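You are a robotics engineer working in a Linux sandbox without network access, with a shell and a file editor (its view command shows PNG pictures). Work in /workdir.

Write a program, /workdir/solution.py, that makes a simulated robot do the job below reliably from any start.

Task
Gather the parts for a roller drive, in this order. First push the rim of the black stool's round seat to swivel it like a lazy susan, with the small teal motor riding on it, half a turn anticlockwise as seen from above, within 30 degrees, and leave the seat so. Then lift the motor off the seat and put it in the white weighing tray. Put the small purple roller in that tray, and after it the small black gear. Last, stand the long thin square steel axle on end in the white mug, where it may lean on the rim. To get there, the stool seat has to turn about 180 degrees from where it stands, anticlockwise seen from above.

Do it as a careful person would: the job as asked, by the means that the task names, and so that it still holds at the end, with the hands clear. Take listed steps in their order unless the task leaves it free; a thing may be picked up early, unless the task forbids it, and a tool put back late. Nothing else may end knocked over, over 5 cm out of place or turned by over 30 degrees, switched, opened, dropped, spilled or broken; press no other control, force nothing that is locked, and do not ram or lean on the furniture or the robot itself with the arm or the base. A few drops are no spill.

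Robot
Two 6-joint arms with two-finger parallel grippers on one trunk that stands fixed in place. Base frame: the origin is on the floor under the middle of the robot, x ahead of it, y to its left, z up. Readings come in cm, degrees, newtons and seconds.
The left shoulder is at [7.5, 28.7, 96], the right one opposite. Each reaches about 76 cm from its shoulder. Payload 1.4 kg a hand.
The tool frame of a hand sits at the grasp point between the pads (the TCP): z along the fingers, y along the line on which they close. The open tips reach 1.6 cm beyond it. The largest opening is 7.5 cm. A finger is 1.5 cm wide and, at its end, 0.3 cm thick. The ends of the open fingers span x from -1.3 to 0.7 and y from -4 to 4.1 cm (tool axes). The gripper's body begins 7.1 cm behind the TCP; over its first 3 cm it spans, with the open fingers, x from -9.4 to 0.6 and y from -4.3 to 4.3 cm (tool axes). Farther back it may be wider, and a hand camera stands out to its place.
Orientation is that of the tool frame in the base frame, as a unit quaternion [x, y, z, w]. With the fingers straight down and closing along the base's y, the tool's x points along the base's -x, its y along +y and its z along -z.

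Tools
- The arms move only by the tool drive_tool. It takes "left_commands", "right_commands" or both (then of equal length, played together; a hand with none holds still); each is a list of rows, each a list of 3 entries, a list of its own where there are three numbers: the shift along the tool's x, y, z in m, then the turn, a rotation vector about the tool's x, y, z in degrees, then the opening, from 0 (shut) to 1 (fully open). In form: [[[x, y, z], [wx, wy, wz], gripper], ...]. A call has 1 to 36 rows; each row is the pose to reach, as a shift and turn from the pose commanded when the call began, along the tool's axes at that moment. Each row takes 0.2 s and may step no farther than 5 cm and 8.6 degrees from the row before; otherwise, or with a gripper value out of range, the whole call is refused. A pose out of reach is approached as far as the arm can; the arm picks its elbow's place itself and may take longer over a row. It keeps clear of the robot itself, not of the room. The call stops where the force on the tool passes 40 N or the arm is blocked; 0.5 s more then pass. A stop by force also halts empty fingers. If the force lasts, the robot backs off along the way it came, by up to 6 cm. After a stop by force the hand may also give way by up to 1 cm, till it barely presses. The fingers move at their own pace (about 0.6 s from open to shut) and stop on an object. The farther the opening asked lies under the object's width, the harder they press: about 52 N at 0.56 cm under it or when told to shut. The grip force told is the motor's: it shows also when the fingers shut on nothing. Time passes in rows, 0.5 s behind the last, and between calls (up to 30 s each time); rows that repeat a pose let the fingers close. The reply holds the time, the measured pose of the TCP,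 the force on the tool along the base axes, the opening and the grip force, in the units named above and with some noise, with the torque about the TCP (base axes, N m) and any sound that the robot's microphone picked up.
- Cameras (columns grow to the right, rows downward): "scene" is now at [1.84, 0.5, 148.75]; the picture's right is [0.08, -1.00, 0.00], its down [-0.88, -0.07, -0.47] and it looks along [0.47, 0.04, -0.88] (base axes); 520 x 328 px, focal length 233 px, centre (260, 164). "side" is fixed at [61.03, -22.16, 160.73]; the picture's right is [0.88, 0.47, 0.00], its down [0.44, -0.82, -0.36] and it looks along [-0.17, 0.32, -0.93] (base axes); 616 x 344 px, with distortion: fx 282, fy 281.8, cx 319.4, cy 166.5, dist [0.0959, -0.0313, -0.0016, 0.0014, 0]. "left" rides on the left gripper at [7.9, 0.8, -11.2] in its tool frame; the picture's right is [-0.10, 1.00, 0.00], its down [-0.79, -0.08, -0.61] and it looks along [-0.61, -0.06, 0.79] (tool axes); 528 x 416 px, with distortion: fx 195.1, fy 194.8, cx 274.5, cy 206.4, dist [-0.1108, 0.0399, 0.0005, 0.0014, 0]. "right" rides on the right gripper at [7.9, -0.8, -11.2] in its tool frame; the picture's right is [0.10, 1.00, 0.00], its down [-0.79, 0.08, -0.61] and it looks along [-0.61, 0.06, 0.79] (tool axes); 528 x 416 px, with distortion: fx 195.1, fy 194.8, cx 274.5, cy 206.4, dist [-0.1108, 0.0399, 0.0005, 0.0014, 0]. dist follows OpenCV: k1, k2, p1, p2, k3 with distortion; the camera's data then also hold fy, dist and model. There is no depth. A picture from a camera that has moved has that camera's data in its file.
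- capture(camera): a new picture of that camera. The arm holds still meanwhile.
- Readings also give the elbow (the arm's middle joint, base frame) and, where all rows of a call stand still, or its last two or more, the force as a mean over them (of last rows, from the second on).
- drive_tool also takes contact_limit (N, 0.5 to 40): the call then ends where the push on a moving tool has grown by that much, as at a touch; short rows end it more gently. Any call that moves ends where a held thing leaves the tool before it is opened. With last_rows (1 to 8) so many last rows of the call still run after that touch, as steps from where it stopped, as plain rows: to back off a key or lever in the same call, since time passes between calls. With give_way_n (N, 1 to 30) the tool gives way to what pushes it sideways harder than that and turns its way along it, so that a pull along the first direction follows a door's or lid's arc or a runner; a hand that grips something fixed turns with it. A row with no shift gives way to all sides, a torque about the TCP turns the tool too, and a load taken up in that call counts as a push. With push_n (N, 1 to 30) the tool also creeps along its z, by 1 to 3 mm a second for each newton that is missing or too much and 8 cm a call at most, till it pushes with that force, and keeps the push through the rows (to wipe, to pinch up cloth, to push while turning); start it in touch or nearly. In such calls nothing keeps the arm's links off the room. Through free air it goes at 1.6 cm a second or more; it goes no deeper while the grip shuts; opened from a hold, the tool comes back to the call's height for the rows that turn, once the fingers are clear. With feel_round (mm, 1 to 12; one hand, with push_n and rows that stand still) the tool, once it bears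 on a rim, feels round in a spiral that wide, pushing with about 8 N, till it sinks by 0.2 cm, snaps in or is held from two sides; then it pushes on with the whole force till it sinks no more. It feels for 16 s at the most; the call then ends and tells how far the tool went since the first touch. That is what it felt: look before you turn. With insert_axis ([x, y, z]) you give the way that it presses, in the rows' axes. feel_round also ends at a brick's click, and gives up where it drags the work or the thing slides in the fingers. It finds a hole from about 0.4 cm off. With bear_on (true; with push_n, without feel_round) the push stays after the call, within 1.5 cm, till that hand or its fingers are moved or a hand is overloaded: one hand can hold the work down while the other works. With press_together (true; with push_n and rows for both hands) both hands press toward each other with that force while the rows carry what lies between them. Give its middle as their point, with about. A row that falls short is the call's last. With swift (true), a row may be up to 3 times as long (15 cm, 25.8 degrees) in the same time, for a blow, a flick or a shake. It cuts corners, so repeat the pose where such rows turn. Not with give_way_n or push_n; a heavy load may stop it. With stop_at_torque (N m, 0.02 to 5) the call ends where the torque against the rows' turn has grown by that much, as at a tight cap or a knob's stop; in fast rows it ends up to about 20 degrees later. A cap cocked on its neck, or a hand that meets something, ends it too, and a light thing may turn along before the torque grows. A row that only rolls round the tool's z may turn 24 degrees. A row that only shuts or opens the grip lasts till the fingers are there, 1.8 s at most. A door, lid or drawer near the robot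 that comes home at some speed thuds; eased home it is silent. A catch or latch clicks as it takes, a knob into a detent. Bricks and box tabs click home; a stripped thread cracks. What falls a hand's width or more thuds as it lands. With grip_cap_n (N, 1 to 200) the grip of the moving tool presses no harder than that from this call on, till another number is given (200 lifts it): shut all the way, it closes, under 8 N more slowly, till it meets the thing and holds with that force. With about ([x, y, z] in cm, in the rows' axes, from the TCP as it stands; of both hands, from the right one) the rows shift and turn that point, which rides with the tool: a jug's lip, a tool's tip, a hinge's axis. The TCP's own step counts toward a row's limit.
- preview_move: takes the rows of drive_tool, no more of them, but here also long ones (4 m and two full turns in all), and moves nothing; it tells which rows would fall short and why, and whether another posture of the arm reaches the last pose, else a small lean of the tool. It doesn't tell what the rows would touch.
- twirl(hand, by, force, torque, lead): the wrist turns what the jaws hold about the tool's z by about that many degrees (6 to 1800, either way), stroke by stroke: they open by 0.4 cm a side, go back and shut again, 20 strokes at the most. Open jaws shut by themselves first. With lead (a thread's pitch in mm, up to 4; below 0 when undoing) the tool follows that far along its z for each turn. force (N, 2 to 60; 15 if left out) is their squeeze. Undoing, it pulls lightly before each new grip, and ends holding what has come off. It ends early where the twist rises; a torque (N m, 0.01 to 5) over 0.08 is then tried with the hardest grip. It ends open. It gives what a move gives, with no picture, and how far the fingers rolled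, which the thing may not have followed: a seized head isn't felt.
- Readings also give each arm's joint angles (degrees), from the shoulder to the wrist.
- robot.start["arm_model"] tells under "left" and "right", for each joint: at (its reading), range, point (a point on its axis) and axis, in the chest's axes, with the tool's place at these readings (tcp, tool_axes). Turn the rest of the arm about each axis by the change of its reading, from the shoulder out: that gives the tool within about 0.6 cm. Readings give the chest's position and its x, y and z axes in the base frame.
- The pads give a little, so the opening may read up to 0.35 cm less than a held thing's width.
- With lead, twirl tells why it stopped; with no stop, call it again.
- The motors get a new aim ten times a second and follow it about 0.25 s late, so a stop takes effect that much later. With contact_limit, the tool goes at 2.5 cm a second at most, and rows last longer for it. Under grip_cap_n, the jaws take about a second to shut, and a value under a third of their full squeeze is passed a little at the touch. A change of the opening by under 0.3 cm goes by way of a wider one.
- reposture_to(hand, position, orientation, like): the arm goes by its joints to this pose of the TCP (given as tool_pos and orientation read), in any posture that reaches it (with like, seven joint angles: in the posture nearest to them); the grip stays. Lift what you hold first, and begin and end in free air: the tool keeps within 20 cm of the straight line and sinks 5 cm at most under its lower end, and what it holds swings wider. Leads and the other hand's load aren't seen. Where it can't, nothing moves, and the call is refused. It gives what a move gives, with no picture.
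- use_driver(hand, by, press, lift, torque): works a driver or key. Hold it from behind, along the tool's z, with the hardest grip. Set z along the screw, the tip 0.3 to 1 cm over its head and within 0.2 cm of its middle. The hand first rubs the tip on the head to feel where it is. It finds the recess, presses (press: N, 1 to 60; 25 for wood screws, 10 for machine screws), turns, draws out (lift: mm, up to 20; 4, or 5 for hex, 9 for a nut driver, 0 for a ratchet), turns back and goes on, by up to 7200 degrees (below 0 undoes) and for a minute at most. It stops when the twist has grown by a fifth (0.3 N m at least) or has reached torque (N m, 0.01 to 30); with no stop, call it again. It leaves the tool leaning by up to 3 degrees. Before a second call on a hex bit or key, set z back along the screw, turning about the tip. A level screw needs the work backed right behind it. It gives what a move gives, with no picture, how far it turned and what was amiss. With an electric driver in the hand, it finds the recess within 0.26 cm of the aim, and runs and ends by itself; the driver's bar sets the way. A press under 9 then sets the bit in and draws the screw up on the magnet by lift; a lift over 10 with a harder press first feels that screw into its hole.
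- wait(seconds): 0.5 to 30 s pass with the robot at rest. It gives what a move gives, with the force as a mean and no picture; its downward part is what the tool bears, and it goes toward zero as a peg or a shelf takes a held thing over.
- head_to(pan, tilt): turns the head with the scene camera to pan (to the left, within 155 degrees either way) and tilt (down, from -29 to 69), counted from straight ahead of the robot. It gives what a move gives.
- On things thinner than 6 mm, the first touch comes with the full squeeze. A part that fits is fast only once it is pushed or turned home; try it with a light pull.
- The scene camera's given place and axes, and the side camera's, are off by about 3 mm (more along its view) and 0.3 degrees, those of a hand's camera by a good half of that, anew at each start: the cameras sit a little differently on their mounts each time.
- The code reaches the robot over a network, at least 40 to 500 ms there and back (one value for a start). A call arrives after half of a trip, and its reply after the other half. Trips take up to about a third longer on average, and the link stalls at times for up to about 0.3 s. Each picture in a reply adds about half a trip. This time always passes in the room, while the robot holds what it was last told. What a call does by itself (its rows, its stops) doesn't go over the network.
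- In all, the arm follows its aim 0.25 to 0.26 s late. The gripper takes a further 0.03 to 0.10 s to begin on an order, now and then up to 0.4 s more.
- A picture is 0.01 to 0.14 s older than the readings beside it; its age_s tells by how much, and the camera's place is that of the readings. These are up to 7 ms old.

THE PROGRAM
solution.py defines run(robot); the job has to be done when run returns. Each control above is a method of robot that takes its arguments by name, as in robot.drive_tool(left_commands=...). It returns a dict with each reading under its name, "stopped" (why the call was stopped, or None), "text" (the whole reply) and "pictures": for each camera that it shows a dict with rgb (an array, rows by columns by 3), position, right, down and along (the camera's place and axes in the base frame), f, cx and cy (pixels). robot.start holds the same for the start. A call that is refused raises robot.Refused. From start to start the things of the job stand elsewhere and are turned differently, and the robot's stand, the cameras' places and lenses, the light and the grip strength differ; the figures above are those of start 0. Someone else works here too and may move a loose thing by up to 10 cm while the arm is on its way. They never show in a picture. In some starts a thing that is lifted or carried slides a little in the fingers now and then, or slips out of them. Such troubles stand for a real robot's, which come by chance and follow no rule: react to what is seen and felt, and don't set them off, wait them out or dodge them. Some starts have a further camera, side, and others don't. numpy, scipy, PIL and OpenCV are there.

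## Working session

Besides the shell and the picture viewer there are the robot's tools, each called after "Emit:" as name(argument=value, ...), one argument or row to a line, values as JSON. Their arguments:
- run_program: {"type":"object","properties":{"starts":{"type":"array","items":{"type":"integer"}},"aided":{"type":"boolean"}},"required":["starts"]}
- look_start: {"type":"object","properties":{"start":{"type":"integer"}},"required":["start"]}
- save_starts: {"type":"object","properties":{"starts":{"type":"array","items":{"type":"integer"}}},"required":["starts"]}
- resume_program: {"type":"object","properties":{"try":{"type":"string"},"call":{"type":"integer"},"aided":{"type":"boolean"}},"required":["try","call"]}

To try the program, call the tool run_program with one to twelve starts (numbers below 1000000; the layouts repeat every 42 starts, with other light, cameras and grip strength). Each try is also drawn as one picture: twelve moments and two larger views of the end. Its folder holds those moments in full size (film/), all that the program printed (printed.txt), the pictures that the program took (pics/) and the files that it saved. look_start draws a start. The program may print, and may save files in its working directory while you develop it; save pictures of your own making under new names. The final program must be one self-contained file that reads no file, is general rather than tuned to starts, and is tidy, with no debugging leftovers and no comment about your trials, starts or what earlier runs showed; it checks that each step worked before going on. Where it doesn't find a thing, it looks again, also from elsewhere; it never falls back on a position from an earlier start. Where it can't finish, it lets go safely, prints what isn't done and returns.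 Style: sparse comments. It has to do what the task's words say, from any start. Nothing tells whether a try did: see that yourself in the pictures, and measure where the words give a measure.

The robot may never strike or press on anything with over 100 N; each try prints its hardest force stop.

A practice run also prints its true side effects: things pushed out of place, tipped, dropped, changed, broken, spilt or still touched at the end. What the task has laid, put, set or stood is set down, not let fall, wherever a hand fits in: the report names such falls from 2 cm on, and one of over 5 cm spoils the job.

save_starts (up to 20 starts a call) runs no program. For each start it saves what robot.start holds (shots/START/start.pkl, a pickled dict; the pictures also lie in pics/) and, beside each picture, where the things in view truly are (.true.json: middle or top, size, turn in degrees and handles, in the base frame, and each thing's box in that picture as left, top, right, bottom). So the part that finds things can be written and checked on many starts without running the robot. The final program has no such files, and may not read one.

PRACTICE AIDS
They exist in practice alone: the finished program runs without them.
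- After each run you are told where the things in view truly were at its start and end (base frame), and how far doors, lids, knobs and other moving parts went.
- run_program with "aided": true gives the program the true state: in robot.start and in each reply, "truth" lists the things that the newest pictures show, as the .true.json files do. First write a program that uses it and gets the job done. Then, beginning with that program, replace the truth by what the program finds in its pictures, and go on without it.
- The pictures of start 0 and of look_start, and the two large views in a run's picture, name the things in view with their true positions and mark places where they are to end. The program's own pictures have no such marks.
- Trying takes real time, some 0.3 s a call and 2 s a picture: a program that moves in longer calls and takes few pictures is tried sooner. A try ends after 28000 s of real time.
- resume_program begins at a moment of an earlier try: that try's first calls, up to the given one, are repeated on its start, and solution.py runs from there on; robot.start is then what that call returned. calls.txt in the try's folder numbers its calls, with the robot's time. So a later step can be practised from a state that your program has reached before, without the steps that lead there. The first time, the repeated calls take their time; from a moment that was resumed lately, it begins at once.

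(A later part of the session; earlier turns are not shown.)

```bash
cd /workdir; cat > tab.py <<'E'
import pickle,json,glob,sys
import numpy as np
def truth(s):
    T={}
    for f in glob.glob(f'shots/{s}/pics/*.true.json'):
        for t in json.load(open(f))['things']: T[t['name']]=t
    return T
if __name__=='__main__':
  for s in range(40):
    d=pickle.load(open(f'shots/{s}/start.pkl','rb'))
    T=truth(s)
    print('==',s,d['chest position'],d['head pan, tilt'],d['left_tool_pos'],d['right_tool_pos'],{c:(p['rgb'].shape[:2],p['f']) for c,p in d['pictures'].items()})
    for n,t in T.items(): print('   ',n,t['centre'],t.get('size'),t.get('yaw'),t.get('foot_top_z'),t.get('tilt'))
E
python3 tab.py | head -230
```

```text
== 0 [-0.0, -0.0, 96.01] [4.4, 61.8] [25.56, 9.88, 102.63] [25.74, -9.0, 102.55] {'scene': ((328, 520), 233.1), 'right': ((416, 528), 195.1), 'left': ((416, 528), 195.1), 'side': ((344, 616), 282.0)}
    stool seat [45.0, 0.0, 46.3] None None None None
    spare motor [43.1, -7.5, 51.1] [3.9, 6.2, 3.3] -151.0 [49.5, 52.8] 0
    weighing tray [70.1, 7.1, 76.2] [12.5, 9.5, 4.5] -10.0 [74.0, 78.5] 0
    roller [55.3, -7.9, 75.0] [2.5, 2.5, 2.0] -6.0 [74.0, 76.0] 0
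    small spur gear [51.9, 10.0, 74.6] [4.0, 3.9, 1.3] 155.0 [74.0, 75.3] 0
    square axle [67.1, -20.0, 74.3] [20.1, 0.6, 0.6] 0.0 [74.0, 74.6] 0
    mug [55.2, 22.6, 78.7] [11.6, 7.8, 9.5] 123.0 [74.0, 83.5] 0
    lid [57.0, 35.0, 95.0] [3.2, 3.2, 1.3] -90.0 [94.3, 95.6] 0
    water bottle [57.0, 35.0, 84.6] [6.4, 6.4, 21.3] -90.0 [74.0, 95.3] 0
== 1 [-0.01, 0.02, 96.01] [-3.1, 59.4] [24.91, 11.4, 102.57] [39.92, -30.18, 88.44] {'scene': ((328, 520), 269.6), 'right': ((416, 528), 195.1), 'left': ((416, 528), 195.1), 'side': ((344, 616), 316.9)}
    stool seat [45.0, 5.0, 46.3] None None None None
    spare motor [44.9, -6.2, 51.1] [3.9, 6.2, 3.3] -102.0 [49.5, 52.8] 0
    weighing tray [77.6, 13.5, 76.2] [12.5, 9.5, 4.5] -152.0 [74.0, 78.5] 0
    roller [51.9, 9.8, 75.0] [2.5, 2.5, 2.0] -83.0 [74.0, 76.0] 0
    small spur gear [58.2, 14.3, 74.6] [4.0, 3.9, 1.3] -24.0 [74.0, 75.3] 0
    square axle [67.1, -15.0, 74.3] [20.1, 0.6, 0.6] 0.0 [74.0, 74.6] 0
    mug [61.1, 22.8, 78.7] [11.6, 7.8, 9.5] 173.0 [74.0, 83.5] 0
    power strip switch [71.7, -26.4, 77.7] None None None None
    lift stick [72.6, -11.3, 79.7] None None None None
    rear clamp [63.2, -64.2, 89.0] None None None None
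    power strip [79.7, -23.1, 75.8] [31.8, 5.6, 3.7] 23.0 [74.0, 77.7] 0
    hood flap [59.8, -60.2, 113.0] None None None None
    lid [57.0, 40.0, 95.0] [3.2, 3.2, 1.3] -90.0 [94.3, 95.6] 0
    omni wheel [74.4, -56.0, 77.5] None None None None
    game controller [76.7, -7.8, 75.9] [19.0, 11.9, 4.6] -170.0 [73.6, 78.2] 0
== 2 [0.01, 0.0, 96.02] [22.1, 54.7] [30.0, 14.93, 102.65] [26.01, -8.57, 102.61] {'scene': ((328, 520), 269.3), 'right': ((416, 528), 195.1), 'left': ((416, 528), 195.1), 'side': ((344, 616), 363.4)}
    stool seat [50.0, 5.0, 46.3] None None None None
    spare motor [59.4, -2.6, 51.1] [3.9, 6.2, 3.3] 179.0 [49.5, 52.8] 0
    weighing tray [71.4, 9.2, 76.2] [12.5, 9.5, 4.5] -94.0 [74.0, 78.5] 0
    roller [61.0, -5.8, 75.0] [2.5, 2.5, 2.0] -8.0 [74.0, 76.0] 0
    small spur gear [55.9, 22.4, 74.6] [4.0, 3.9, 1.3] -81.0 [74.0, 75.3] 0
    square axle [72.1, -15.0, 74.3] [20.1, 0.6, 0.6] 0.0 [74.0, 74.6] 0
    mug [77.3, 21.4, 78.7] [11.6, 7.8, 9.5] 0.0 [74.0, 83.5] 0
    lid [62.0, 40.0, 95.0] [3.2, 3.2, 1.3] -90.0 [94.3, 95.6] 0
== 3 [0.01, -0.01, 95.98] [1.5, 56.1] [29.9, 14.57, 102.63] [30.03, -14.83, 102.68] {'scene': ((328, 520), 250.4), 'right': ((416, 528), 195.1), 'left': ((416, 528), 195.1), 'side': ((344, 616), 467.6)}
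    stool seat [45.0, 0.0, 46.3] None None None None
    spare motor [48.1, -2.3, 51.1] [3.9, 6.2, 3.3] -140.0 [49.5, 52.8] 0
    weighing tray [75.4, 5.4, 76.2] [12.5, 9.5, 4.5] 83.0 [74.0, 78.5] 0
    roller [53.7, -7.9, 75.0] [2.5, 2.5, 2.0] -71.0 [74.0, 76.0] 0
    small spur gear [51.7, 0.4, 74.6] [4.0, 3.9, 1.3] 129.0 [74.0, 75.3] 0
    square axle [67.1, -20.0, 74.3] [20.1, 0.6, 0.6] 0.0 [74.0, 74.6] 0
    mug [61.8, 16.1, 78.7] [11.6, 7.8, 9.5] 179.0 [74.0, 83.5] 0
    lid [57.0, 35.0, 95.0] [3.2, 3.2, 1.3] -90.0 [94.3, 95.6] 0
    water bottle [57.0, 35.0, 84.6] [6.4, 6.4, 21.3] -90.0 [74.0, 95.3] 0
== 4 [0.01, 0.0, 96.01] [-6.4, 51.7] [29.38, 15.6, 102.65] [24.76, -11.68, 102.61] {'scene': ((328, 520), 215.7), 'right': ((416, 528), 195.1), 'left': ((416, 528), 195.1), 'side': ((344, 616), 408.0)}
    stool seat [50.0, 0.0, 46.3] None None None None
    spare motor [46.6, 6.2, 51.1] [3.9, 6.2, 3.3] -91.0 [49.5, 52.8] 0
    weighing tray [71.6, 3.0, 76.2] [12.5, 9.5, 4.5] 99.0 [74.0, 78.5] 0
    roller [61.2, -11.9, 75.0] [2.5, 2.5, 2.0] -129.0 [74.0, 76.0] 0
    small spur gear [56.3, 20.4, 74.6] [4.0, 3.9, 1.3] -142.0 [74.0, 75.3] 0
    square axle [72.1, -20.0, 74.3] [20.1, 0.6, 0.6] 0.0 [74.0, 74.6] 0
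    mug [70.2, 16.7, 78.7] [11.6, 7.8, 9.5] 166.0 [74.0, 83.5] 0
    lid [62.0, 35.0, 95.0] [3.2, 3.2, 1.3] -90.0 [94.3, 95.6] 0
    water bottle [62.0, 35.0, 84.6] [6.4, 6.4, 21.3] -90.0 [74.0, 95.3] 0
== 5 [0.01, -0.0, 96.02] [-7.4, 61.9] [29.65, 15.45, 102.65] [26.33, -7.07, 102.57] {'scene': ((328, 520), 269.1), 'right': ((416, 528), 195.1), 'left': ((416, 528), 195.1), 'side': ((344, 616), 351.8)}
    stool seat [50.0, 5.0, 46.3] None None None None
    spare motor [57.0, 6.5, 51.1] [3.9, 6.2, 3.3] 18.0 [49.5, 52.8] 0
    weighing tray [79.1, 19.4, 76.2] [12.5, 9.5, 4.5] -110.0 [74.0, 78.5] 0
    roller [64.5, 7.9, 75.0] [2.5, 2.5, 2.0] 173.0 [74.0, 76.0] 0
    small spur gear [56.4, 11.4, 74.6] [4.0, 3.9, 1.3] -4.0 [74.0, 75.3] 0
    square axle [72.1, -15.0, 74.3] [20.1, 0.6, 0.6] 0.0 [74.0, 74.6] 0
    mug [62.1, 21.1, 78.7] [11.6, 7.8, 9.5] 177.0 [74.0, 83.5] 0
    lid [62.0, 40.0, 95.0] [3.2, 3.2, 1.3] -90.0 [94.3, 95.6] 0
== 6 [-0.01, -0.0, 96.02] [-19.1, 54.4] [24.72, 11.33, 102.65] [26.42, -8.38, 102.63] {'scene': ((328, 520), 206.3), 'right': ((416, 528), 195.1), 'left': ((416, 528), 195.1), 'side': ((344, 616), 427.4)}
    stool seat [45.0, 0.0, 46.3] None None None None
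    spare motor [48.7, 5.8, 51.1] [3.9, 6.2, 3.3] -166.0 [49.5, 52.8] 0
    weighing tray [76.2, 7.2, 76.2] [12.5, 9.5, 4.5] -7.0 [74.0, 78.5] 0
    roller [52.3, -1.6, 75.0] [2.5, 2.5, 2.0] -91.0 [74.0, 76.0] 0
    small spur gear [65.1, 10.3, 74.6] [4.0, 3.9, 1.3] 69.0 [74.0, 75.3] 0
    square axle [67.1, -20.0, 74.3] [20.1, 0.6, 0.6] 0.0 [74.0, 74.6] 0
    mug [56.1, 19.4, 78.7] [11.6, 7.8, 9.5] -169.0 [74.0, 83.5] 0
    lid [57.0, 35.0, 95.0] [3.2, 3.2, 1.3] -90.0 [94.3, 95.6] 0
    water bottle [57.0, 35.0, 84.6] [6.4, 6.4, 21.3] -90.0 [74.0, 95.3] 0
== 7 [-0.0, 0.01, 95.98] [12.4, 53.8] [29.44, 15.44, 102.67] [29.49, -15.08, 102.62] {'scene': ((328, 520), 209.6), 'right': ((416, 528), 195.1), 'left': ((416, 528), 195.1), 'side': ((344, 616), 356.8)}
    stool seat [45.0, 0.0, 46.3] None None None None
    spare motor [47.5, 0.6, 51.1] [3.9, 6.2, 3.3] -98.0 [49.5, 52.8] 0
    weighing tray [65.9, 7.5, 76.2] [12.5, 9.5, 4.5] 109.0 [74.0, 78.5] 0
    roller [54.1, -10.0, 75.0] [2.5, 2.5, 2.0] 174.0 [74.0, 76.0] 0
    small spur gear [54.8, 8.4, 74.6] [4.0, 3.9, 1.3] -54.0 [74.0, 75.3] 0
    square axle [67.1, -20.0, 74.3] [20.1, 0.6, 0.6] 0.0 [74.0, 74.6] 0
    mug [54.1, 23.4, 78.7] [11.6, 7.8, 9.5] -68.0 [74.0, 83.5] 0
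    lid [57.0, 35.0, 95.0] [3.2, 3.2, 1.3] -90.0 [94.3, 95.6] 0
    water bottle [57.0, 35.0, 84.6] [6.4, 6.4, 21.3] -90.0 [74.0, 95.3] 0
== 8 [0.0, 0.0, 96.0] [19.0, 59.6] [26.04, 7.91, 102.66] [24.8, -11.5, 102.58] {'scene': ((328, 520), 249.7), 'right': ((416, 528), 195.1), 'left': ((416, 528), 195.1), 'side': ((344, 616), 467.6)}
    stool seat [45.0, 0.0, 46.3] None None None None
    spare motor [54.5, 4.1, 51.1] [3.9, 6.2, 3.3] -113.0 [49.5, 52.8] 0
    weighing tray [68.4, 2.8, 76.2] [12.5, 9.5, 4.5] -178.0 [74.0, 78.5] 0
    roller [54.3, -12.4, 75.0] [2.5, 2.5, 2.0] -129.0 [74.0, 76.0] 0
    small spur gear [57.2, 2.0, 74.6] [4.0, 3.9, 1.3] 77.0 [74.0, 75.3] 0
    square axle [67.1, -20.0, 74.3] [20.1, 0.6, 0.6] 0.0 [74.0, 74.6] 0
    mug [56.0, 18.0, 78.7] [11.6, 7.8, 9.5] 65.0 [74.0, 83.5] 0
    lid [57.0, 35.0, 95.0] [3.2, 3.2, 1.3] -90.0 [94.3, 95.6] 0
== 9 [-0.0, 0.0, 96.01] [23.8, 65.5] [29.51, 15.67, 102.64] [39.69, -29.97, 88.45] {'scene': ((328, 520), 203.3), 'right': ((416, 528), 195.1), 'left': ((416, 528), 195.1), 'side': ((344, 616), 320.7)}
    stool seat [45.0, 5.0, 46.3] None None None None
    spare motor [51.7, 13.2, 51.1] [3.9, 6.2, 3.3] -170.0 [49.5, 52.8] 0
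    weighing tray [66.6, 11.3, 76.2] [12.5, 9.5, 4.5] 96.0 [74.0, 78.5] 0
    roller [62.7, -3.7, 75.0] [2.5, 2.5, 2.0] -26.0 [74.0, 76.0] 0
    small spur gear [52.2, 8.3, 74.6] [4.0, 3.9, 1.3] -147.0 [74.0, 75.3] 0
    square axle [67.1, -15.0, 74.3] [20.1, 0.6, 0.6] 0.0 [74.0, 74.6] 0
    mug [66.8, 25.0, 78.7] [11.6, 7.8, 9.5] 0.0 [74.0, 83.5] 0
    power strip switch [71.7, -26.4, 77.7] None None None None
    lid [57.0, 40.0, 95.0] [3.2, 3.2, 1.3] -90.0 [94.3, 95.6] 0
    lift stick [72.6, -11.3, 79.7] None None None None
    rear clamp [63.2, -64.2, 89.0] None None None None
    water bottle [57.0, 40.0, 84.6] [6.4, 6.4, 21.3] -90.0 [74.0, 95.3] 0
    power strip [79.7, -23.1, 75.8] [31.8, 5.6, 3.7] 23.0 [74.0, 77.7] 0
    game controller [76.7, -7.8, 75.9] [19.0, 11.9, 4.6] -170.0 [73.6, 78.2] 0
    omni wheel [74.4, -56.0, 77.5] None None None None
== 10 [-0.01, -0.0, 95.99] [1.6, 61.4] [30.12, 14.75, 102.65] [26.33, -7.51, 102.55] {'scene': ((328, 520), 209.4), 'right': ((416, 528), 195.1), 'left': ((416, 528), 195.1), 'side': ((344, 616), 467.6)}
    stool seat [45.0, 5.0, 46.3] None None None None
    spare motor [56.0, 7.7, 51.1] [3.9, 6.2, 3.3] 69.0 [49.5, 52.8] 0
    weighing tray [66.9, 7.2, 76.2] [12.5, 9.5, 4.5] -170.0 [74.0, 78.5] 0
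    roller [51.6, -10.7, 75.0] [2.5, 2.5, 2.0] -83.0 [74.0, 76.0] 0
    small spur gear [51.3, 16.3, 74.6] [4.0, 3.9, 1.3] 25.0 [74.0, 75.3] 0
    square axle [67.1, -15.0, 74.3] [20.1, 0.6, 0.6] 0.0 [74.0, 74.6] 0
    mug [68.8, 21.7, 78.7] [11.6, 7.8, 9.5] 15.0 [74.0, 83.5] 0
    lid [57.0, 40.0, 95.0] [3.2, 3.2, 1.3] -90.0 [94.3, 95.6] 0
    water bottle [57.0, 40.0, 84.6] [6.4, 6.4, 21.3] -90.0 [74.0, 95.3] 0
== 11 [0.0, -0.01, 95.99] [-7.3, 57.3] [25.14, 10.17, 102.58] [26.06, -8.26, 102.6] {'scene': ((328, 520), 251.2), 'right': ((416, 528), 195.1), 'left': ((416, 528), 195.1), 'side': ((344, 616), 403.9)}
    stool seat [45.0, 0.0, 46.3] None None None None
    spare motor [48.4, -0.9, 51.1] [3.9, 6.2, 3.3] -131.0 [49.5, 52.8] 0
    weighing tray [64.1, 6.2, 76.2] [12.5, 9.5, 4.5] -179.0 [74.0, 78.5] 0
    roller [56.5, -5.9, 75.0] [2.5, 2.5, 2.0] 43.0 [74.0, 76.0] 0
    small spur gear [53.0, 13.7, 74.6] [4.0, 3.9, 1.3] -63.0 [74.0, 75.3] 0
    square axle [67.1, -20.0, 74.3] [20.1, 0.6, 0.6] 0.0 [74.0, 74.6] 0
    mug [66.9, 18.3, 78.7] [11.6, 7.8, 9.5] 6.0 [74.0, 83.5] 0
    lid [57.0, 35.0, 95.0] [3.2, 3.2, 1.3] -90.0 [94.3, 95.6] 0
== 12 [0.01, -0.02, 96.0] [-15.6, 53.0] [24.99, 10.69, 102.6] [29.11, -15.73, 102.68] {'scene': ((328, 520), 249.9), 'right': ((416, 528), 195.1), 'left': ((416, 528), 195.1), 'side': ((344, 616), 427.8)}
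    stool seat [50.0, -5.0, 46.3] None None None None
    spare motor [53.2, 2.5, 51.1] [3.9, 6.2, 3.3] -19.0 [49.5, 52.8] 0
    weighing tray [77.9, 7.5, 76.2] [12.5, 9.5, 4.5] 139.0 [74.0, 78.5] 0
    roller [59.1, -13.8, 75.0] [2.5, 2.5, 2.0] 69.0 [74.0, 76.0] 0
    small spur gear [60.0, -6.6, 74.6] [4.0, 3.9, 1.3] -95.0 [74.0, 75.3] 0
    square axle [72.1, -25.0, 74.3] [20.1, 0.6, 0.6] 0.0 [74.0, 74.6] 0
    mug [59.8, 16.3, 78.7] [11.6, 7.8, 9.5] -24.0 [74.0, 83.5] 0
    lid [62.0, 30.0, 95.0] [3.2, 3.2, 1.3] -90.0 [94.3, 95.6] 0
== 13 [-0.01, -0.01, 95.98] [14.9, 56.2] [29.25, 16.37, 102.64] [39.71, -29.99, 88.48] {'scene': ((328, 520), 247.0), 'right': ((416, 528), 195.1), 'left': ((416, 528), 195.1), 'side': ((344, 616), 467.6)}
    stool seat [45.0, 5.0, 46.3] None None None None
    spare motor [44.7, 2.1, 51.1] [3.9, 6.2, 3.3] 12.0 [49.5, 52.8] 0
    weighing tray [76.6, 7.0, 76.2] [12.5, 9.5, 4.5] -174.0 [74.0, 78.5] 0
    roller [55.3, 14.3, 75.0] [2.5, 2.5, 2.0] 116.0 [74.0, 76.0] 0
    small spur gear [53.1, 23.8, 74.6] [4.0, 3.9, 1.3] 122.0 [74.0, 75.3] 0
    square axle [67.1, -15.0, 74.3] [20.1, 0.6, 0.6] 0.0 [74.0, 74.6] 0
    mug [79.8, 28.0, 78.7] [11.6, 7.8, 9.5] 91.0 [74.0, 83.5] 0
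    power strip switch [71.7, -26.4, 77.7] None None None None
    lid [57.0, 40.0, 95.0] [3.2, 3.2, 1.3] -90.0 [94.3, 95.6] 0
    lift stick [72.6, -11.3, 79.7] None None None None
    water bottle [57.0, 40.0, 84.6] [6.4, 6.4, 21.3] -90.0 [74.0, 95.3] 0
    rear clamp [63.2, -64.2, 89.0] None None None None
    claw button [74.9, -9.1, 78.4] None None None None
    power strip [79.7, -23.1, 75.8] [31.8, 5.6, 3.7] 23.0 [74.0, 77.7] 0
    controller power button [77.1, -9.8, 78.4] None None None None
    game controller [76.7, -7.8, 75.9] [19.0, 11.9, 4.6] -170.0 [73.6, 78.2] 0
== 14 [0.02, 0.0, 96.01] [-49.0, 57.2] [31.68, 30.03, 102.21] [24.34, -30.78, 102.54] {'scene': ((328, 520), 206.1), 'right': ((416, 528), 195.1), 'left': ((416, 528), 195.1), 'side': ((344, 616), 467.6)}
    stool seat [38.9, -31.8, 46.3] None None None None
    spare motor [43.1, -36.2, 51.1] [3.9, 6.2, 3.3] -52.0 [49.5, 52.8] 0
    weighing tray [69.0, -50.5, 76.2] [12.5, 9.5, 4.5] -136.0 [74.0, 78.5] 0
    roller [51.6, -41.3, 75.0] [2.5, 2.5, 2.0] -130.0 [74.0, 76.0] 0
    small spur gear [65.1, -35.9, 74.6] [4.0, 3.9, 1.3] 70.0 [74.0, 75.3] 0
    square axle [40.4, -61.6, 74.3] [20.1, 0.6, 0.6] -45.0 [74.0, 74.6] 0
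    mug [61.7, -26.4, 78.7] [11.6, 7.8, 9.5] -138.0 [74.0, 83.5] 0
== 15 [0.0, 0.02, 95.98] [7.2, 58.7] [25.22, 10.19, 102.65] [25.8, -9.21, 102.64] {'scene': ((328, 520), 198.5), 'right': ((416, 528), 195.1), 'left': ((416, 528), 195.1), 'side': ((344, 616), 343.8)}
    stool seat [45.0, 0.0, 46.3] None None None None
    spare motor [48.9, -1.7, 51.1] [3.9, 6.2, 3.3] -97.0 [49.5, 52.8] 0
    weighing tray [72.7, 2.8, 76.2] [12.5, 9.5, 4.5] 168.0 [74.0, 78.5] 0
    roller [61.9, 5.6, 75.0] [2.5, 2.5, 2.0] -76.0 [74.0, 76.0] 0
    small spur gear [52.8, 9.7, 74.6] [4.0, 3.9, 1.3] 82.0 [74.0, 75.3] 0
    square axle [67.1, -20.0, 74.3] [20.1, 0.6, 0.6] 0.0 [74.0, 74.6] 0
    mug [73.2, 17.0, 78.7] [11.6, 7.8, 9.5] 19.0 [74.0, 83.5] 0
    lid [57.0, 35.0, 95.0] [3.2, 3.2, 1.3] -90.0 [94.3, 95.6] 0
== 16 [0.01, 0.01, 96.01] [-11.7, 59.9] [29.94, 14.62, 102.68] [25.09, -10.99, 102.58] {'scene': ((328, 520), 221.4), 'right': ((416, 528), 195.1), 'left': ((416, 528), 195.1), 'side': ((344, 616), 411.9)}
    stool seat [45.0, 0.0, 46.3] None None None None
    spare motor [43.1, -5.0, 51.1] [3.9, 6.2, 3.3] 42.0 [49.5, 52.8] 0
    weighing tray [72.7, 3.0, 76.2] [12.5, 9.5, 4.5] -95.0 [74.0, 78.5] 0
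    roller [56.9, 1.2, 75.0] [2.5, 2.5, 2.0] -84.0 [74.0, 76.0] 0
    small spur gear [55.5, 7.7, 74.6] [4.0, 3.9, 1.3] -1.0 [74.0, 75.3] 0
    square axle [67.1, -20.0, 74.3] [20.1, 0.6, 0.6] 0.0 [74.0, 74.6] 0
    mug [69.5, 15.3, 78.7] [11.6, 7.8, 9.5] 0.0 [74.0, 83.5] 0
    lid [57.0, 35.0, 95.0] [3.2, 3.2, 1.3] -90.0 [94.3, 95.6] 0
    water bottle [57.0, 35.0, 84.6] [6.4, 6.4, 21.3] -90.0 [74.0, 95.3] 0
== 17 [-0.0, -0.01, 96.0] [-5.8, 62.0] [25.59, 9.29, 102.65] [25.56, -9.28, 102.65] {'scene': ((328, 520), 199.0), 'right': ((416, 528), 195.1), 'left': ((416, 528), 195.1), 'side': ((344, 616), 315.3)}
    stool seat [45.0, 0.0, 46.3] None None None None
    spare motor [46.8, 8.3, 51.1] [3.9, 6.2, 3.3] -106.0 [49.5, 52.8] 0
    weighing tray [71.0, 4.2, 76.2] [12.5, 9.5, 4.5] 139.0 [74.0, 78.5] 0
    roller [59.4, -13.4, 75.0] [2.5, 2.5, 2.0] -68.0 [74.0, 76.0] 0
    small spur gear [56.4, -5.8, 74.6] [4.0, 3.9, 1.3] -125.0 [74.0, 75.3] 0
    square axle [67.1, -20.0, 74.3] [20.1, 0.6, 0.6] 0.0 [74.0, 74.6] 0
    mug [55.4, 21.5, 78.7] [11.6, 7.8, 9.5] 118.0 [74.0, 83.5] 0
    lid [57.0, 35.0, 95.0] [3.2, 3.2, 1.3] -90.0 [94.3, 95.6] 0
    water bottle [57.0, 35.0, 84.6] [6.4, 6.4, 21.3] -90.0 [74.0, 95.3] 0
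== 18 [0.0, 0.0, 95.99] [13.8, 59.4] [29.66, 15.06, 102.63] [29.71, -15.94, 102.96] {'scene': ((328, 520), 245.7), 'right': ((416, 528), 195.1), 'left': ((416, 528), 195.1), 'side': ((344, 616), 467.6)}
    stool seat [45.0, 0.0, 46.3] None None None None
    spare motor [46.9, 4.7, 51.1] [3.9, 6.2, 3.3] 107.0 [49.5, 52.8] 0
    weighing tray [73.5, 4.9, 76.2] [12.5, 9.5, 4.5] 76.0 [74.0, 78.5] 0
    roller [51.5, -7.4, 75.0] [2.5, 2.5, 2.0] 144.0 [74.0, 76.0] 0
    small spur gear [55.8, 0.7, 74.6] [4.0, 3.9, 1.3] 81.0 [74.0, 75.3] 0
    square axle [67.1, -20.0, 74.3] [20.1, 0.6, 0.6] 0.0 [74.0, 74.6] 0
    mug [67.4, 17.7, 78.7] [11.6, 7.8, 9.5] 5.0 [74.0, 83.5] 0
    lid [57.0, 35.0, 95.0] [3.2, 3.2, 1.3] -90.0 [94.3, 95.6] 0
    water bottle [57.0, 35.0, 84.6] [6.4, 6.4, 21.3] -90.0 [74.0, 95.3] 0
== 19 [-0.01, -0.0, 95.99] [8.3, 54.6] [24.69, 11.53, 102.75] [30.06, -15.05, 102.47] {'scene': ((328, 520), 204.1), 'right': ((416, 528), 195.1), 'left': ((416, 528), 195.1), 'side': ((344, 616), 467.6)}
    stool seat [45.0, 0.0, 46.3] None None None None
    spare motor [47.7, -10.6, 51.1] [3.9, 6.2, 3.3] -63.0 [49.5, 52.8] 0
    weighing tray [73.9, 2.8, 76.2] [12.5, 9.5, 4.5] 84.0 [74.0, 78.5] 0
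    roller [54.8, -2.7, 75.0] [2.5, 2.5, 2.0] 61.0 [74.0, 76.0] 0
    small spur gear [58.4, 6.1, 74.6] [4.0, 3.9, 1.3] -49.0 [74.0, 75.3] 0
    square axle [67.1, -20.0, 74.3] [20.1, 0.6, 0.6] 0.0 [74.0, 74.6] 0
    mug [55.4, 20.4, 78.7] [11.6, 7.8, 9.5] 14.0 [74.0, 83.5] 0
    lid [57.0, 35.0, 95.0] [3.2, 3.2, 1.3] -90.0 [94.3, 95.6] 0
    water bottle [57.0, 35.0, 84.6] [6.4, 6.4, 21.3] -90.0 [74.0, 95.3] 0
== 20 [0.0, -0.0, 95.99] [-1.5, 61.5] [24.69, 11.85, 102.59] [25.54, -9.41, 102.65] {'scene': ((328, 520), 259.8), 'right': ((416, 528), 195.1), 'left': ((416, 528), 195.1), 'side': ((344, 616), 345.2)}
    stool seat [50.0, -5.0, 46.3] None None None None
    spare motor [51.5, 6.0, 51.1] [3.9, 6.2, 3.3] 143.0 [49.5, 52.8] 0
    weighing tray [73.5, 0.0, 76.2] [12.5, 9.5, 4.5] 34.0 [74.0, 78.5] 0
    roller [65.0, -20.0, 75.0] [2.5, 2.5, 2.0] -4.0 [74.0, 76.0] 0
    small spur gear [57.6, 12.4, 74.6] [4.0, 3.9, 1.3] -151.0 [74.0, 75.3] 0
    square axle [72.1, -25.0, 74.3] [20.1, 0.6, 0.6] 0.0 [74.0, 74.6] 0
    mug [71.8, 15.0, 78.7] [11.6, 7.8, 9.5] 0.0 [74.0, 83.5] 0
    lid [62.0, 30.0, 95.0] [3.2, 3.2, 1.3] -90.0 [94.3, 95.6] 0
== 21 [-0.0, 0.0, 95.99] [22.1, 64.2] [25.34, 9.93, 102.67] [25.95, -8.12, 102.66] {'scene': ((328, 520), 211.6), 'right': ((416, 528), 195.1), 'left': ((416, 528), 195.1), 'side': ((344, 616), 310.4)}
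    stool seat [45.0, 0.0, 46.3] None None None None
    spare motor [45.1, 8.2, 51.1] [3.9, 6.2, 3.3] 84.0 [49.5, 52.8] 0
    weighing tray [75.1, 8.2, 76.2] [12.5, 9.5, 4.5] 3.0 [74.0, 78.5] 0
    roller [59.0, -4.3, 75.0] [2.5, 2.5, 2.0] 72.0 [74.0, 76.0] 0
    small spur gear [64.9, 3.0, 74.6] [4.0, 3.9, 1.3] -107.0 [74.0, 75.3] 0
    square axle [67.1, -20.0, 74.3] [20.1, 0.6, 0.6] 0.0 [74.0, 74.6] 0
    mug [58.8, 22.8, 78.7] [11.6, 7.8, 9.5] -90.0 [74.0, 83.5] 0
    lid [57.0, 35.0, 95.0] [3.2, 3.2, 1.3] -90.0 [94.3, 95.6] 0
    water bottle [57.0, 35.0, 84.6] [6.4, 6.4, 21.3] -90.0 [74.0, 95.3] 0Traceback (most recent call last):
  File "/workdir/tab.py", line 13, in <module>
    for n,t in T.items(): print('   ',n,t['centre'],t.get('size'),t.get('yaw'),t.get('foot_top_z'),t.get('tilt'))
                          ~~~~~^^^^^^^^^^^^^^^^^^^^^^^^^^^^^^^^^^^^^^^^^^^^^^^^^^^^^^^^^^^^^^^^^^^^^^^^^^^^^^^^^^
BrokenPipeError: [Errno 32] Broken pipe
```

Emit:
save_starts(
  starts=[40,41],
)

```text
shots/40: start.pkl, pics/000_scene.true.json, pics/000_right.true.json, pics/000_left.true.json, pics/000_side.true.json
shots/41: start.pkl, pics/000_scene.true.json, pics/000_right.true.json, pics/000_left.true.json, pics/000_side.true.json
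```

```bash
cd /workdir; cat > tab2.py <<'E'
from tab import *
for s in range(42):
    d=pickle.load(open(f'shots/{s}/start.pkl','rb'))
    T=truth(s)
    g=lambda n:(('%.0f,%.0f'%tuple(T[n]['centre'][:2]))+('/%.0f'%T[n]['yaw'] if n in('square axle','mug') else '')) if n in T else '-'
    r=np.hypot(*(np.array(T['spare motor']['centre'])-T['stool seat']['centre'])[:2]) if 'spare motor' in T else -1
    print(s,'pan%.0f'%d['head pan, tilt'][0],'L',np.round(d['left_tool_pos']).astype(int),'R',np.round(d['right_tool_pos']).astype(int),'seat',g('stool seat'),'mot',g('spare motor'),'r%.1f'%r,'tray',g('weighing tray'),'rol',g('roller'),'gear',g('small spur gear'),'ax',g('square axle'),'mug',g('mug'),'lid',g('lid'),len(d['pictures']))
E
python3 tab2.py
```

```text
0 pan4 L [ 26  10 103] R [ 26  -9 103] seat 45,0 mot 43,-8 r7.7 tray 70,7 rol 55,-8 gear 52,10 ax 67,-20/0 mug 55,23/123 lid 57,35 4
1 pan-3 L [ 25  11 103] R [ 40 -30  88] seat 45,5 mot 45,-6 r11.2 tray 78,14 rol 52,10 gear 58,14 ax 67,-15/0 mug 61,23/173 lid 57,40 4
2 pan22 L [ 30  15 103] R [ 26  -9 103] seat 50,5 mot 59,-3 r12.1 tray 71,9 rol 61,-6 gear 56,22 ax 72,-15/0 mug 77,21/0 lid 62,40 4
3 pan2 L [ 30  15 103] R [ 30 -15 103] seat 45,0 mot 48,-2 r3.9 tray 75,5 rol 54,-8 gear 52,0 ax 67,-20/0 mug 62,16/179 lid 57,35 4
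4 pan-6 L [ 29  16 103] R [ 25 -12 103] seat 50,0 mot 47,6 r7.1 tray 72,3 rol 61,-12 gear 56,20 ax 72,-20/0 mug 70,17/166 lid 62,35 4
5 pan-7 L [ 30  15 103] R [ 26  -7 103] seat 50,5 mot 57,6 r7.2 tray 79,19 rol 64,8 gear 56,11 ax 72,-15/0 mug 62,21/177 lid 62,40 4
6 pan-19 L [ 25  11 103] R [ 26  -8 103] seat 45,0 mot 49,6 r6.9 tray 76,7 rol 52,-2 gear 65,10 ax 67,-20/0 mug 56,19/-169 lid 57,35 4
7 pan12 L [ 29  15 103] R [ 29 -15 103] seat 45,0 mot 48,1 r2.6 tray 66,8 rol 54,-10 gear 55,8 ax 67,-20/0 mug 54,23/-68 lid 57,35 4
8 pan19 L [ 26   8 103] R [ 25 -12 103] seat 45,0 mot 54,4 r10.3 tray 68,3 rol 54,-12 gear 57,2 ax 67,-20/0 mug 56,18/65 lid 57,35 4
9 pan24 L [ 30  16 103] R [ 40 -30  88] seat 45,5 mot 52,13 r10.6 tray 67,11 rol 63,-4 gear 52,8 ax 67,-15/0 mug 67,25/0 lid 57,40 4
10 pan2 L [ 30  15 103] R [ 26  -8 103] seat 45,5 mot 56,8 r11.3 tray 67,7 rol 52,-11 gear 51,16 ax 67,-15/0 mug 69,22/15 lid 57,40 4
11 pan-7 L [ 25  10 103] R [ 26  -8 103] seat 45,0 mot 48,-1 r3.5 tray 64,6 rol 56,-6 gear 53,14 ax 67,-20/0 mug 67,18/6 lid 57,35 4
12 pan-16 L [ 25  11 103] R [ 29 -16 103] seat 50,-5 mot 53,2 r8.2 tray 78,8 rol 59,-14 gear 60,-7 ax 72,-25/0 mug 60,16/-24 lid 62,30 4
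13 pan15 L [ 29  16 103] R [ 40 -30  88] seat 45,5 mot 45,2 r2.9 tray 77,7 rol 55,14 gear 53,24 ax 67,-15/0 mug 80,28/91 lid 57,40 4
14 pan-49 L [ 32  30 102] R [ 24 -31 103] seat 39,-32 mot 43,-36 r6.1 tray 69,-50 rol 52,-41 gear 65,-36 ax 40,-62/-45 mug 62,-26/-138 lid - 4
15 pan7 L [ 25  10 103] R [ 26  -9 103] seat 45,0 mot 49,-2 r4.3 tray 73,3 rol 62,6 gear 53,10 ax 67,-20/0 mug 73,17/19 lid 57,35 4
16 pan-12 L [ 30  15 103] R [ 25 -11 103] seat 45,0 mot 43,-5 r5.3 tray 73,3 rol 57,1 gear 56,8 ax 67,-20/0 mug 70,15/0 lid 57,35 4
17 pan-6 L [ 26   9 103] R [ 26  -9 103] seat 45,0 mot 47,8 r8.5 tray 71,4 rol 59,-13 gear 56,-6 ax 67,-20/0 mug 55,22/118 lid 57,35 4
18 pan14 L [ 30  15 103] R [ 30 -16 103] seat 45,0 mot 47,5 r5.1 tray 74,5 rol 52,-7 gear 56,1 ax 67,-20/0 mug 67,18/5 lid 57,35 4
19 pan8 L [ 25  12 103] R [ 30 -15 102] seat 45,0 mot 48,-11 r10.9 tray 74,3 rol 55,-3 gear 58,6 ax 67,-20/0 mug 55,20/14 lid 57,35 4
20 pan-2 L [ 25  12 103] R [ 26  -9 103] seat 50,-5 mot 52,6 r11.1 tray 74,0 rol 65,-20 gear 58,12 ax 72,-25/0 mug 72,15/0 lid 62,30 4
21 pan22 L [ 25  10 103] R [ 26  -8 103] seat 45,0 mot 45,8 r8.2 tray 75,8 rol 59,-4 gear 65,3 ax 67,-20/0 mug 59,23/-90 lid 57,35 4
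22 pan24 L [ 28  18 103] R [ 26  -9 103] seat 50,5 mot 56,3 r6.7 tray 78,9 rol 66,3 gear 58,10 ax 72,-15/0 mug 68,20/179 lid 62,40 4
23 pan-20 L [ 26   9 103] R [ 30 -16 103] seat 50,-5 mot 54,-15 r10.9 tray 75,0 rol 57,-9 gear 58,14 ax 72,-25/0 mug 72,15/0 lid 62,30 4
24 pan8 L [ 25  10 103] R [ 25 -11 103] seat 45,5 mot 57,5 r11.7 tray 76,10 rol 60,-1 gear 65,6 ax 67,-15/0 mug 72,21/-170 lid - 4
25 pan-13 L [ 29  17 103] R [ 25 -11 103] seat 45,0 mot 43,8 r8.5 tray 68,2 rol 55,0 gear 52,13 ax 67,-20/0 mug 78,16/6 lid 57,35 4
26 pan-13 L [ 26  10 103] R [ 25 -11 103] seat 45,0 mot 48,-0 r3.4 tray 77,4 rol 62,-12 gear 52,7 ax 67,-20/0 mug 73,18/-165 lid 57,35 4
27 pan-8 L [ 26   9 103] R [ 25 -11 103] seat 50,0 mot 54,-0 r3.9 tray 76,6 rol 61,-0 gear 57,20 ax 72,-20/0 mug 62,11/175 lid 62,35 4
28 pan25 L [ 28  17 103] R [ 26 -10 103] seat 45,5 mot 48,16 r11.6 tray 70,8 rol 62,1 gear 54,15 ax 67,-15/0 mug 69,21/-90 lid 57,40 4
29 pan14 L [ 25  12 103] R [ 26  -9 103] seat 45,0 mot 55,1 r10.4 tray 72,6 rol 59,-2 gear 52,11 ax 67,-20/0 mug 67,20/0 lid 57,35 4
30 pan-6 L [ 25  10 103] R [ 26  -7 103] seat 45,0 mot 46,6 r6.3 tray 67,7 rol 56,3 gear 52,13 ax 67,-20/0 mug 67,20/0 lid 57,35 4
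31 pan3 L [ 32  24 103] R [ 26  -8 103] seat 45,5 mot 49,6 r4.1 tray 71,12 rol 53,6 gear 57,23 ax 67,-15/0 mug 67,25/0 lid 57,40 4
32 pan-7 L [ 29  17 103] R [ 26  -9 103] seat 45,5 mot 50,-4 r10.8 tray 72,8 rol 52,-8 gear 59,12 ax 67,-15/0 mug 62,22/-175 lid 57,40 4
33 pan14 L [ 25  10 103] R [ 25 -11 103] seat 45,0 mot 51,4 r6.8 tray 70,3 rol 59,-5 gear 53,14 ax 67,-20/0 mug 69,17/16 lid 57,35 4
34 pan-44 L [ 31  30 103] R [ 24 -31 103] seat 39,-32 mot 37,-34 r2.4 tray 71,-46 rol 48,-40 gear 52,-35 ax 40,-62/-45 mug 60,-28/145 lid - 4
35 pan-3 L [ 30  15 103] R [ 25 -11 103] seat 45,5 mot 45,4 r0.5 tray 80,15 rol 55,-11 gear 56,11 ax 67,-15/0 mug 62,21/146 lid 57,40 4
36 pan12 L [ 28  18 103] R [ 25 -10 103] seat 50,0 mot 47,2 r3.8 tray 78,8 rol 62,2 gear 62,12 ax 72,-20/0 mug 72,20/0 lid 62,35 4
37 pan12 L [ 30  15 103] R [ 40 -30  88] seat 50,5 mot 54,15 r10.7 tray 78,16 rol 57,2 gear 63,8 ax 72,-15/0 mug 61,22/-167 lid 62,40 4
38 pan8 L [ 26   9 103] R [ 25 -11 103] seat 50,-5 mot 57,-3 r7.2 tray 69,2 rol 56,1 gear 58,14 ax 72,-25/0 mug 72,15/0 lid 62,30 4
39 pan-27 L [ 30  30 102] R [ 24 -34 103] seat 46,-25 mot 55,-26 r8.8 tray 78,-35 rol 57,-37 gear 53,-27 ax 47,-54/-45 mug 68,-20/44 lid - 4
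40 pan-4 L [ 26   9 103] R [ 26  -9 103] seat 45,0 mot 51,2 r6.7 tray 68,2 rol 55,-10 gear 51,13 ax 67,-20/0 mug 66,16/1 lid 57,35 4
41 pan16 L [ 30  15 103] R [ 26  -9 103] seat 45,5 mot 50,-6 r11.8 tray 71,10 rol 52,-2 gear 52,17 ax 67,-15/0 mug 64,22/11 lid 57,40 4
```

```bash
cd /workdir; mkdir -p v; cat > mont.py <<'E'
import cv2,sys,numpy as np
def mont(files,out,cols=2,scale=1.0,labels=None):
    ims=[cv2.imread(f) if isinstance(f,str) else f for f in files]
    ims=[cv2.resize(i,None,fx=scale,fy=scale,interpolation=cv2.INTER_CUBIC if scale>1 else cv2.INTER_AREA) for i in ims]
    h=max(i.shape[0] for i in ims);w=max(i.shape[1] for i in ims)
    rows=(len(ims)+cols-1)//cols
    M=np.zeros((rows*h,cols*w,3),np.uint8)
    for k,i in enumerate(ims):
        r,c=divmod(k,cols);M[r*h:r*h+i.shape[0],c*w:c*w+i.shape[1]]=i
        l=labels[k] if labels else (files[k][-28:] if isinstance(files[k],str) else '')
        cv2.putText(M,l,(c*w+3,r*h+12),0,0.4,(0,255,255),1)
    cv2.imwrite(out,M)
if __name__=='__main__':
    mont(sys.argv[4:],sys.argv[1],int(sys.argv[2]),float(sys.argv[3]))
E
python3 mont.py v/a.png 2 1.5 shots/14/pics/000_{scene,side,left,right}.png
python3 mont.py v/b.png 2 1.5 shots/{3,8,13,19}/pics/000_side.png
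python3 mont.py v/c.png 2 1.5 shots/1/pics/000_{scene,side,left,right}.png
```

```text
(no output)
```

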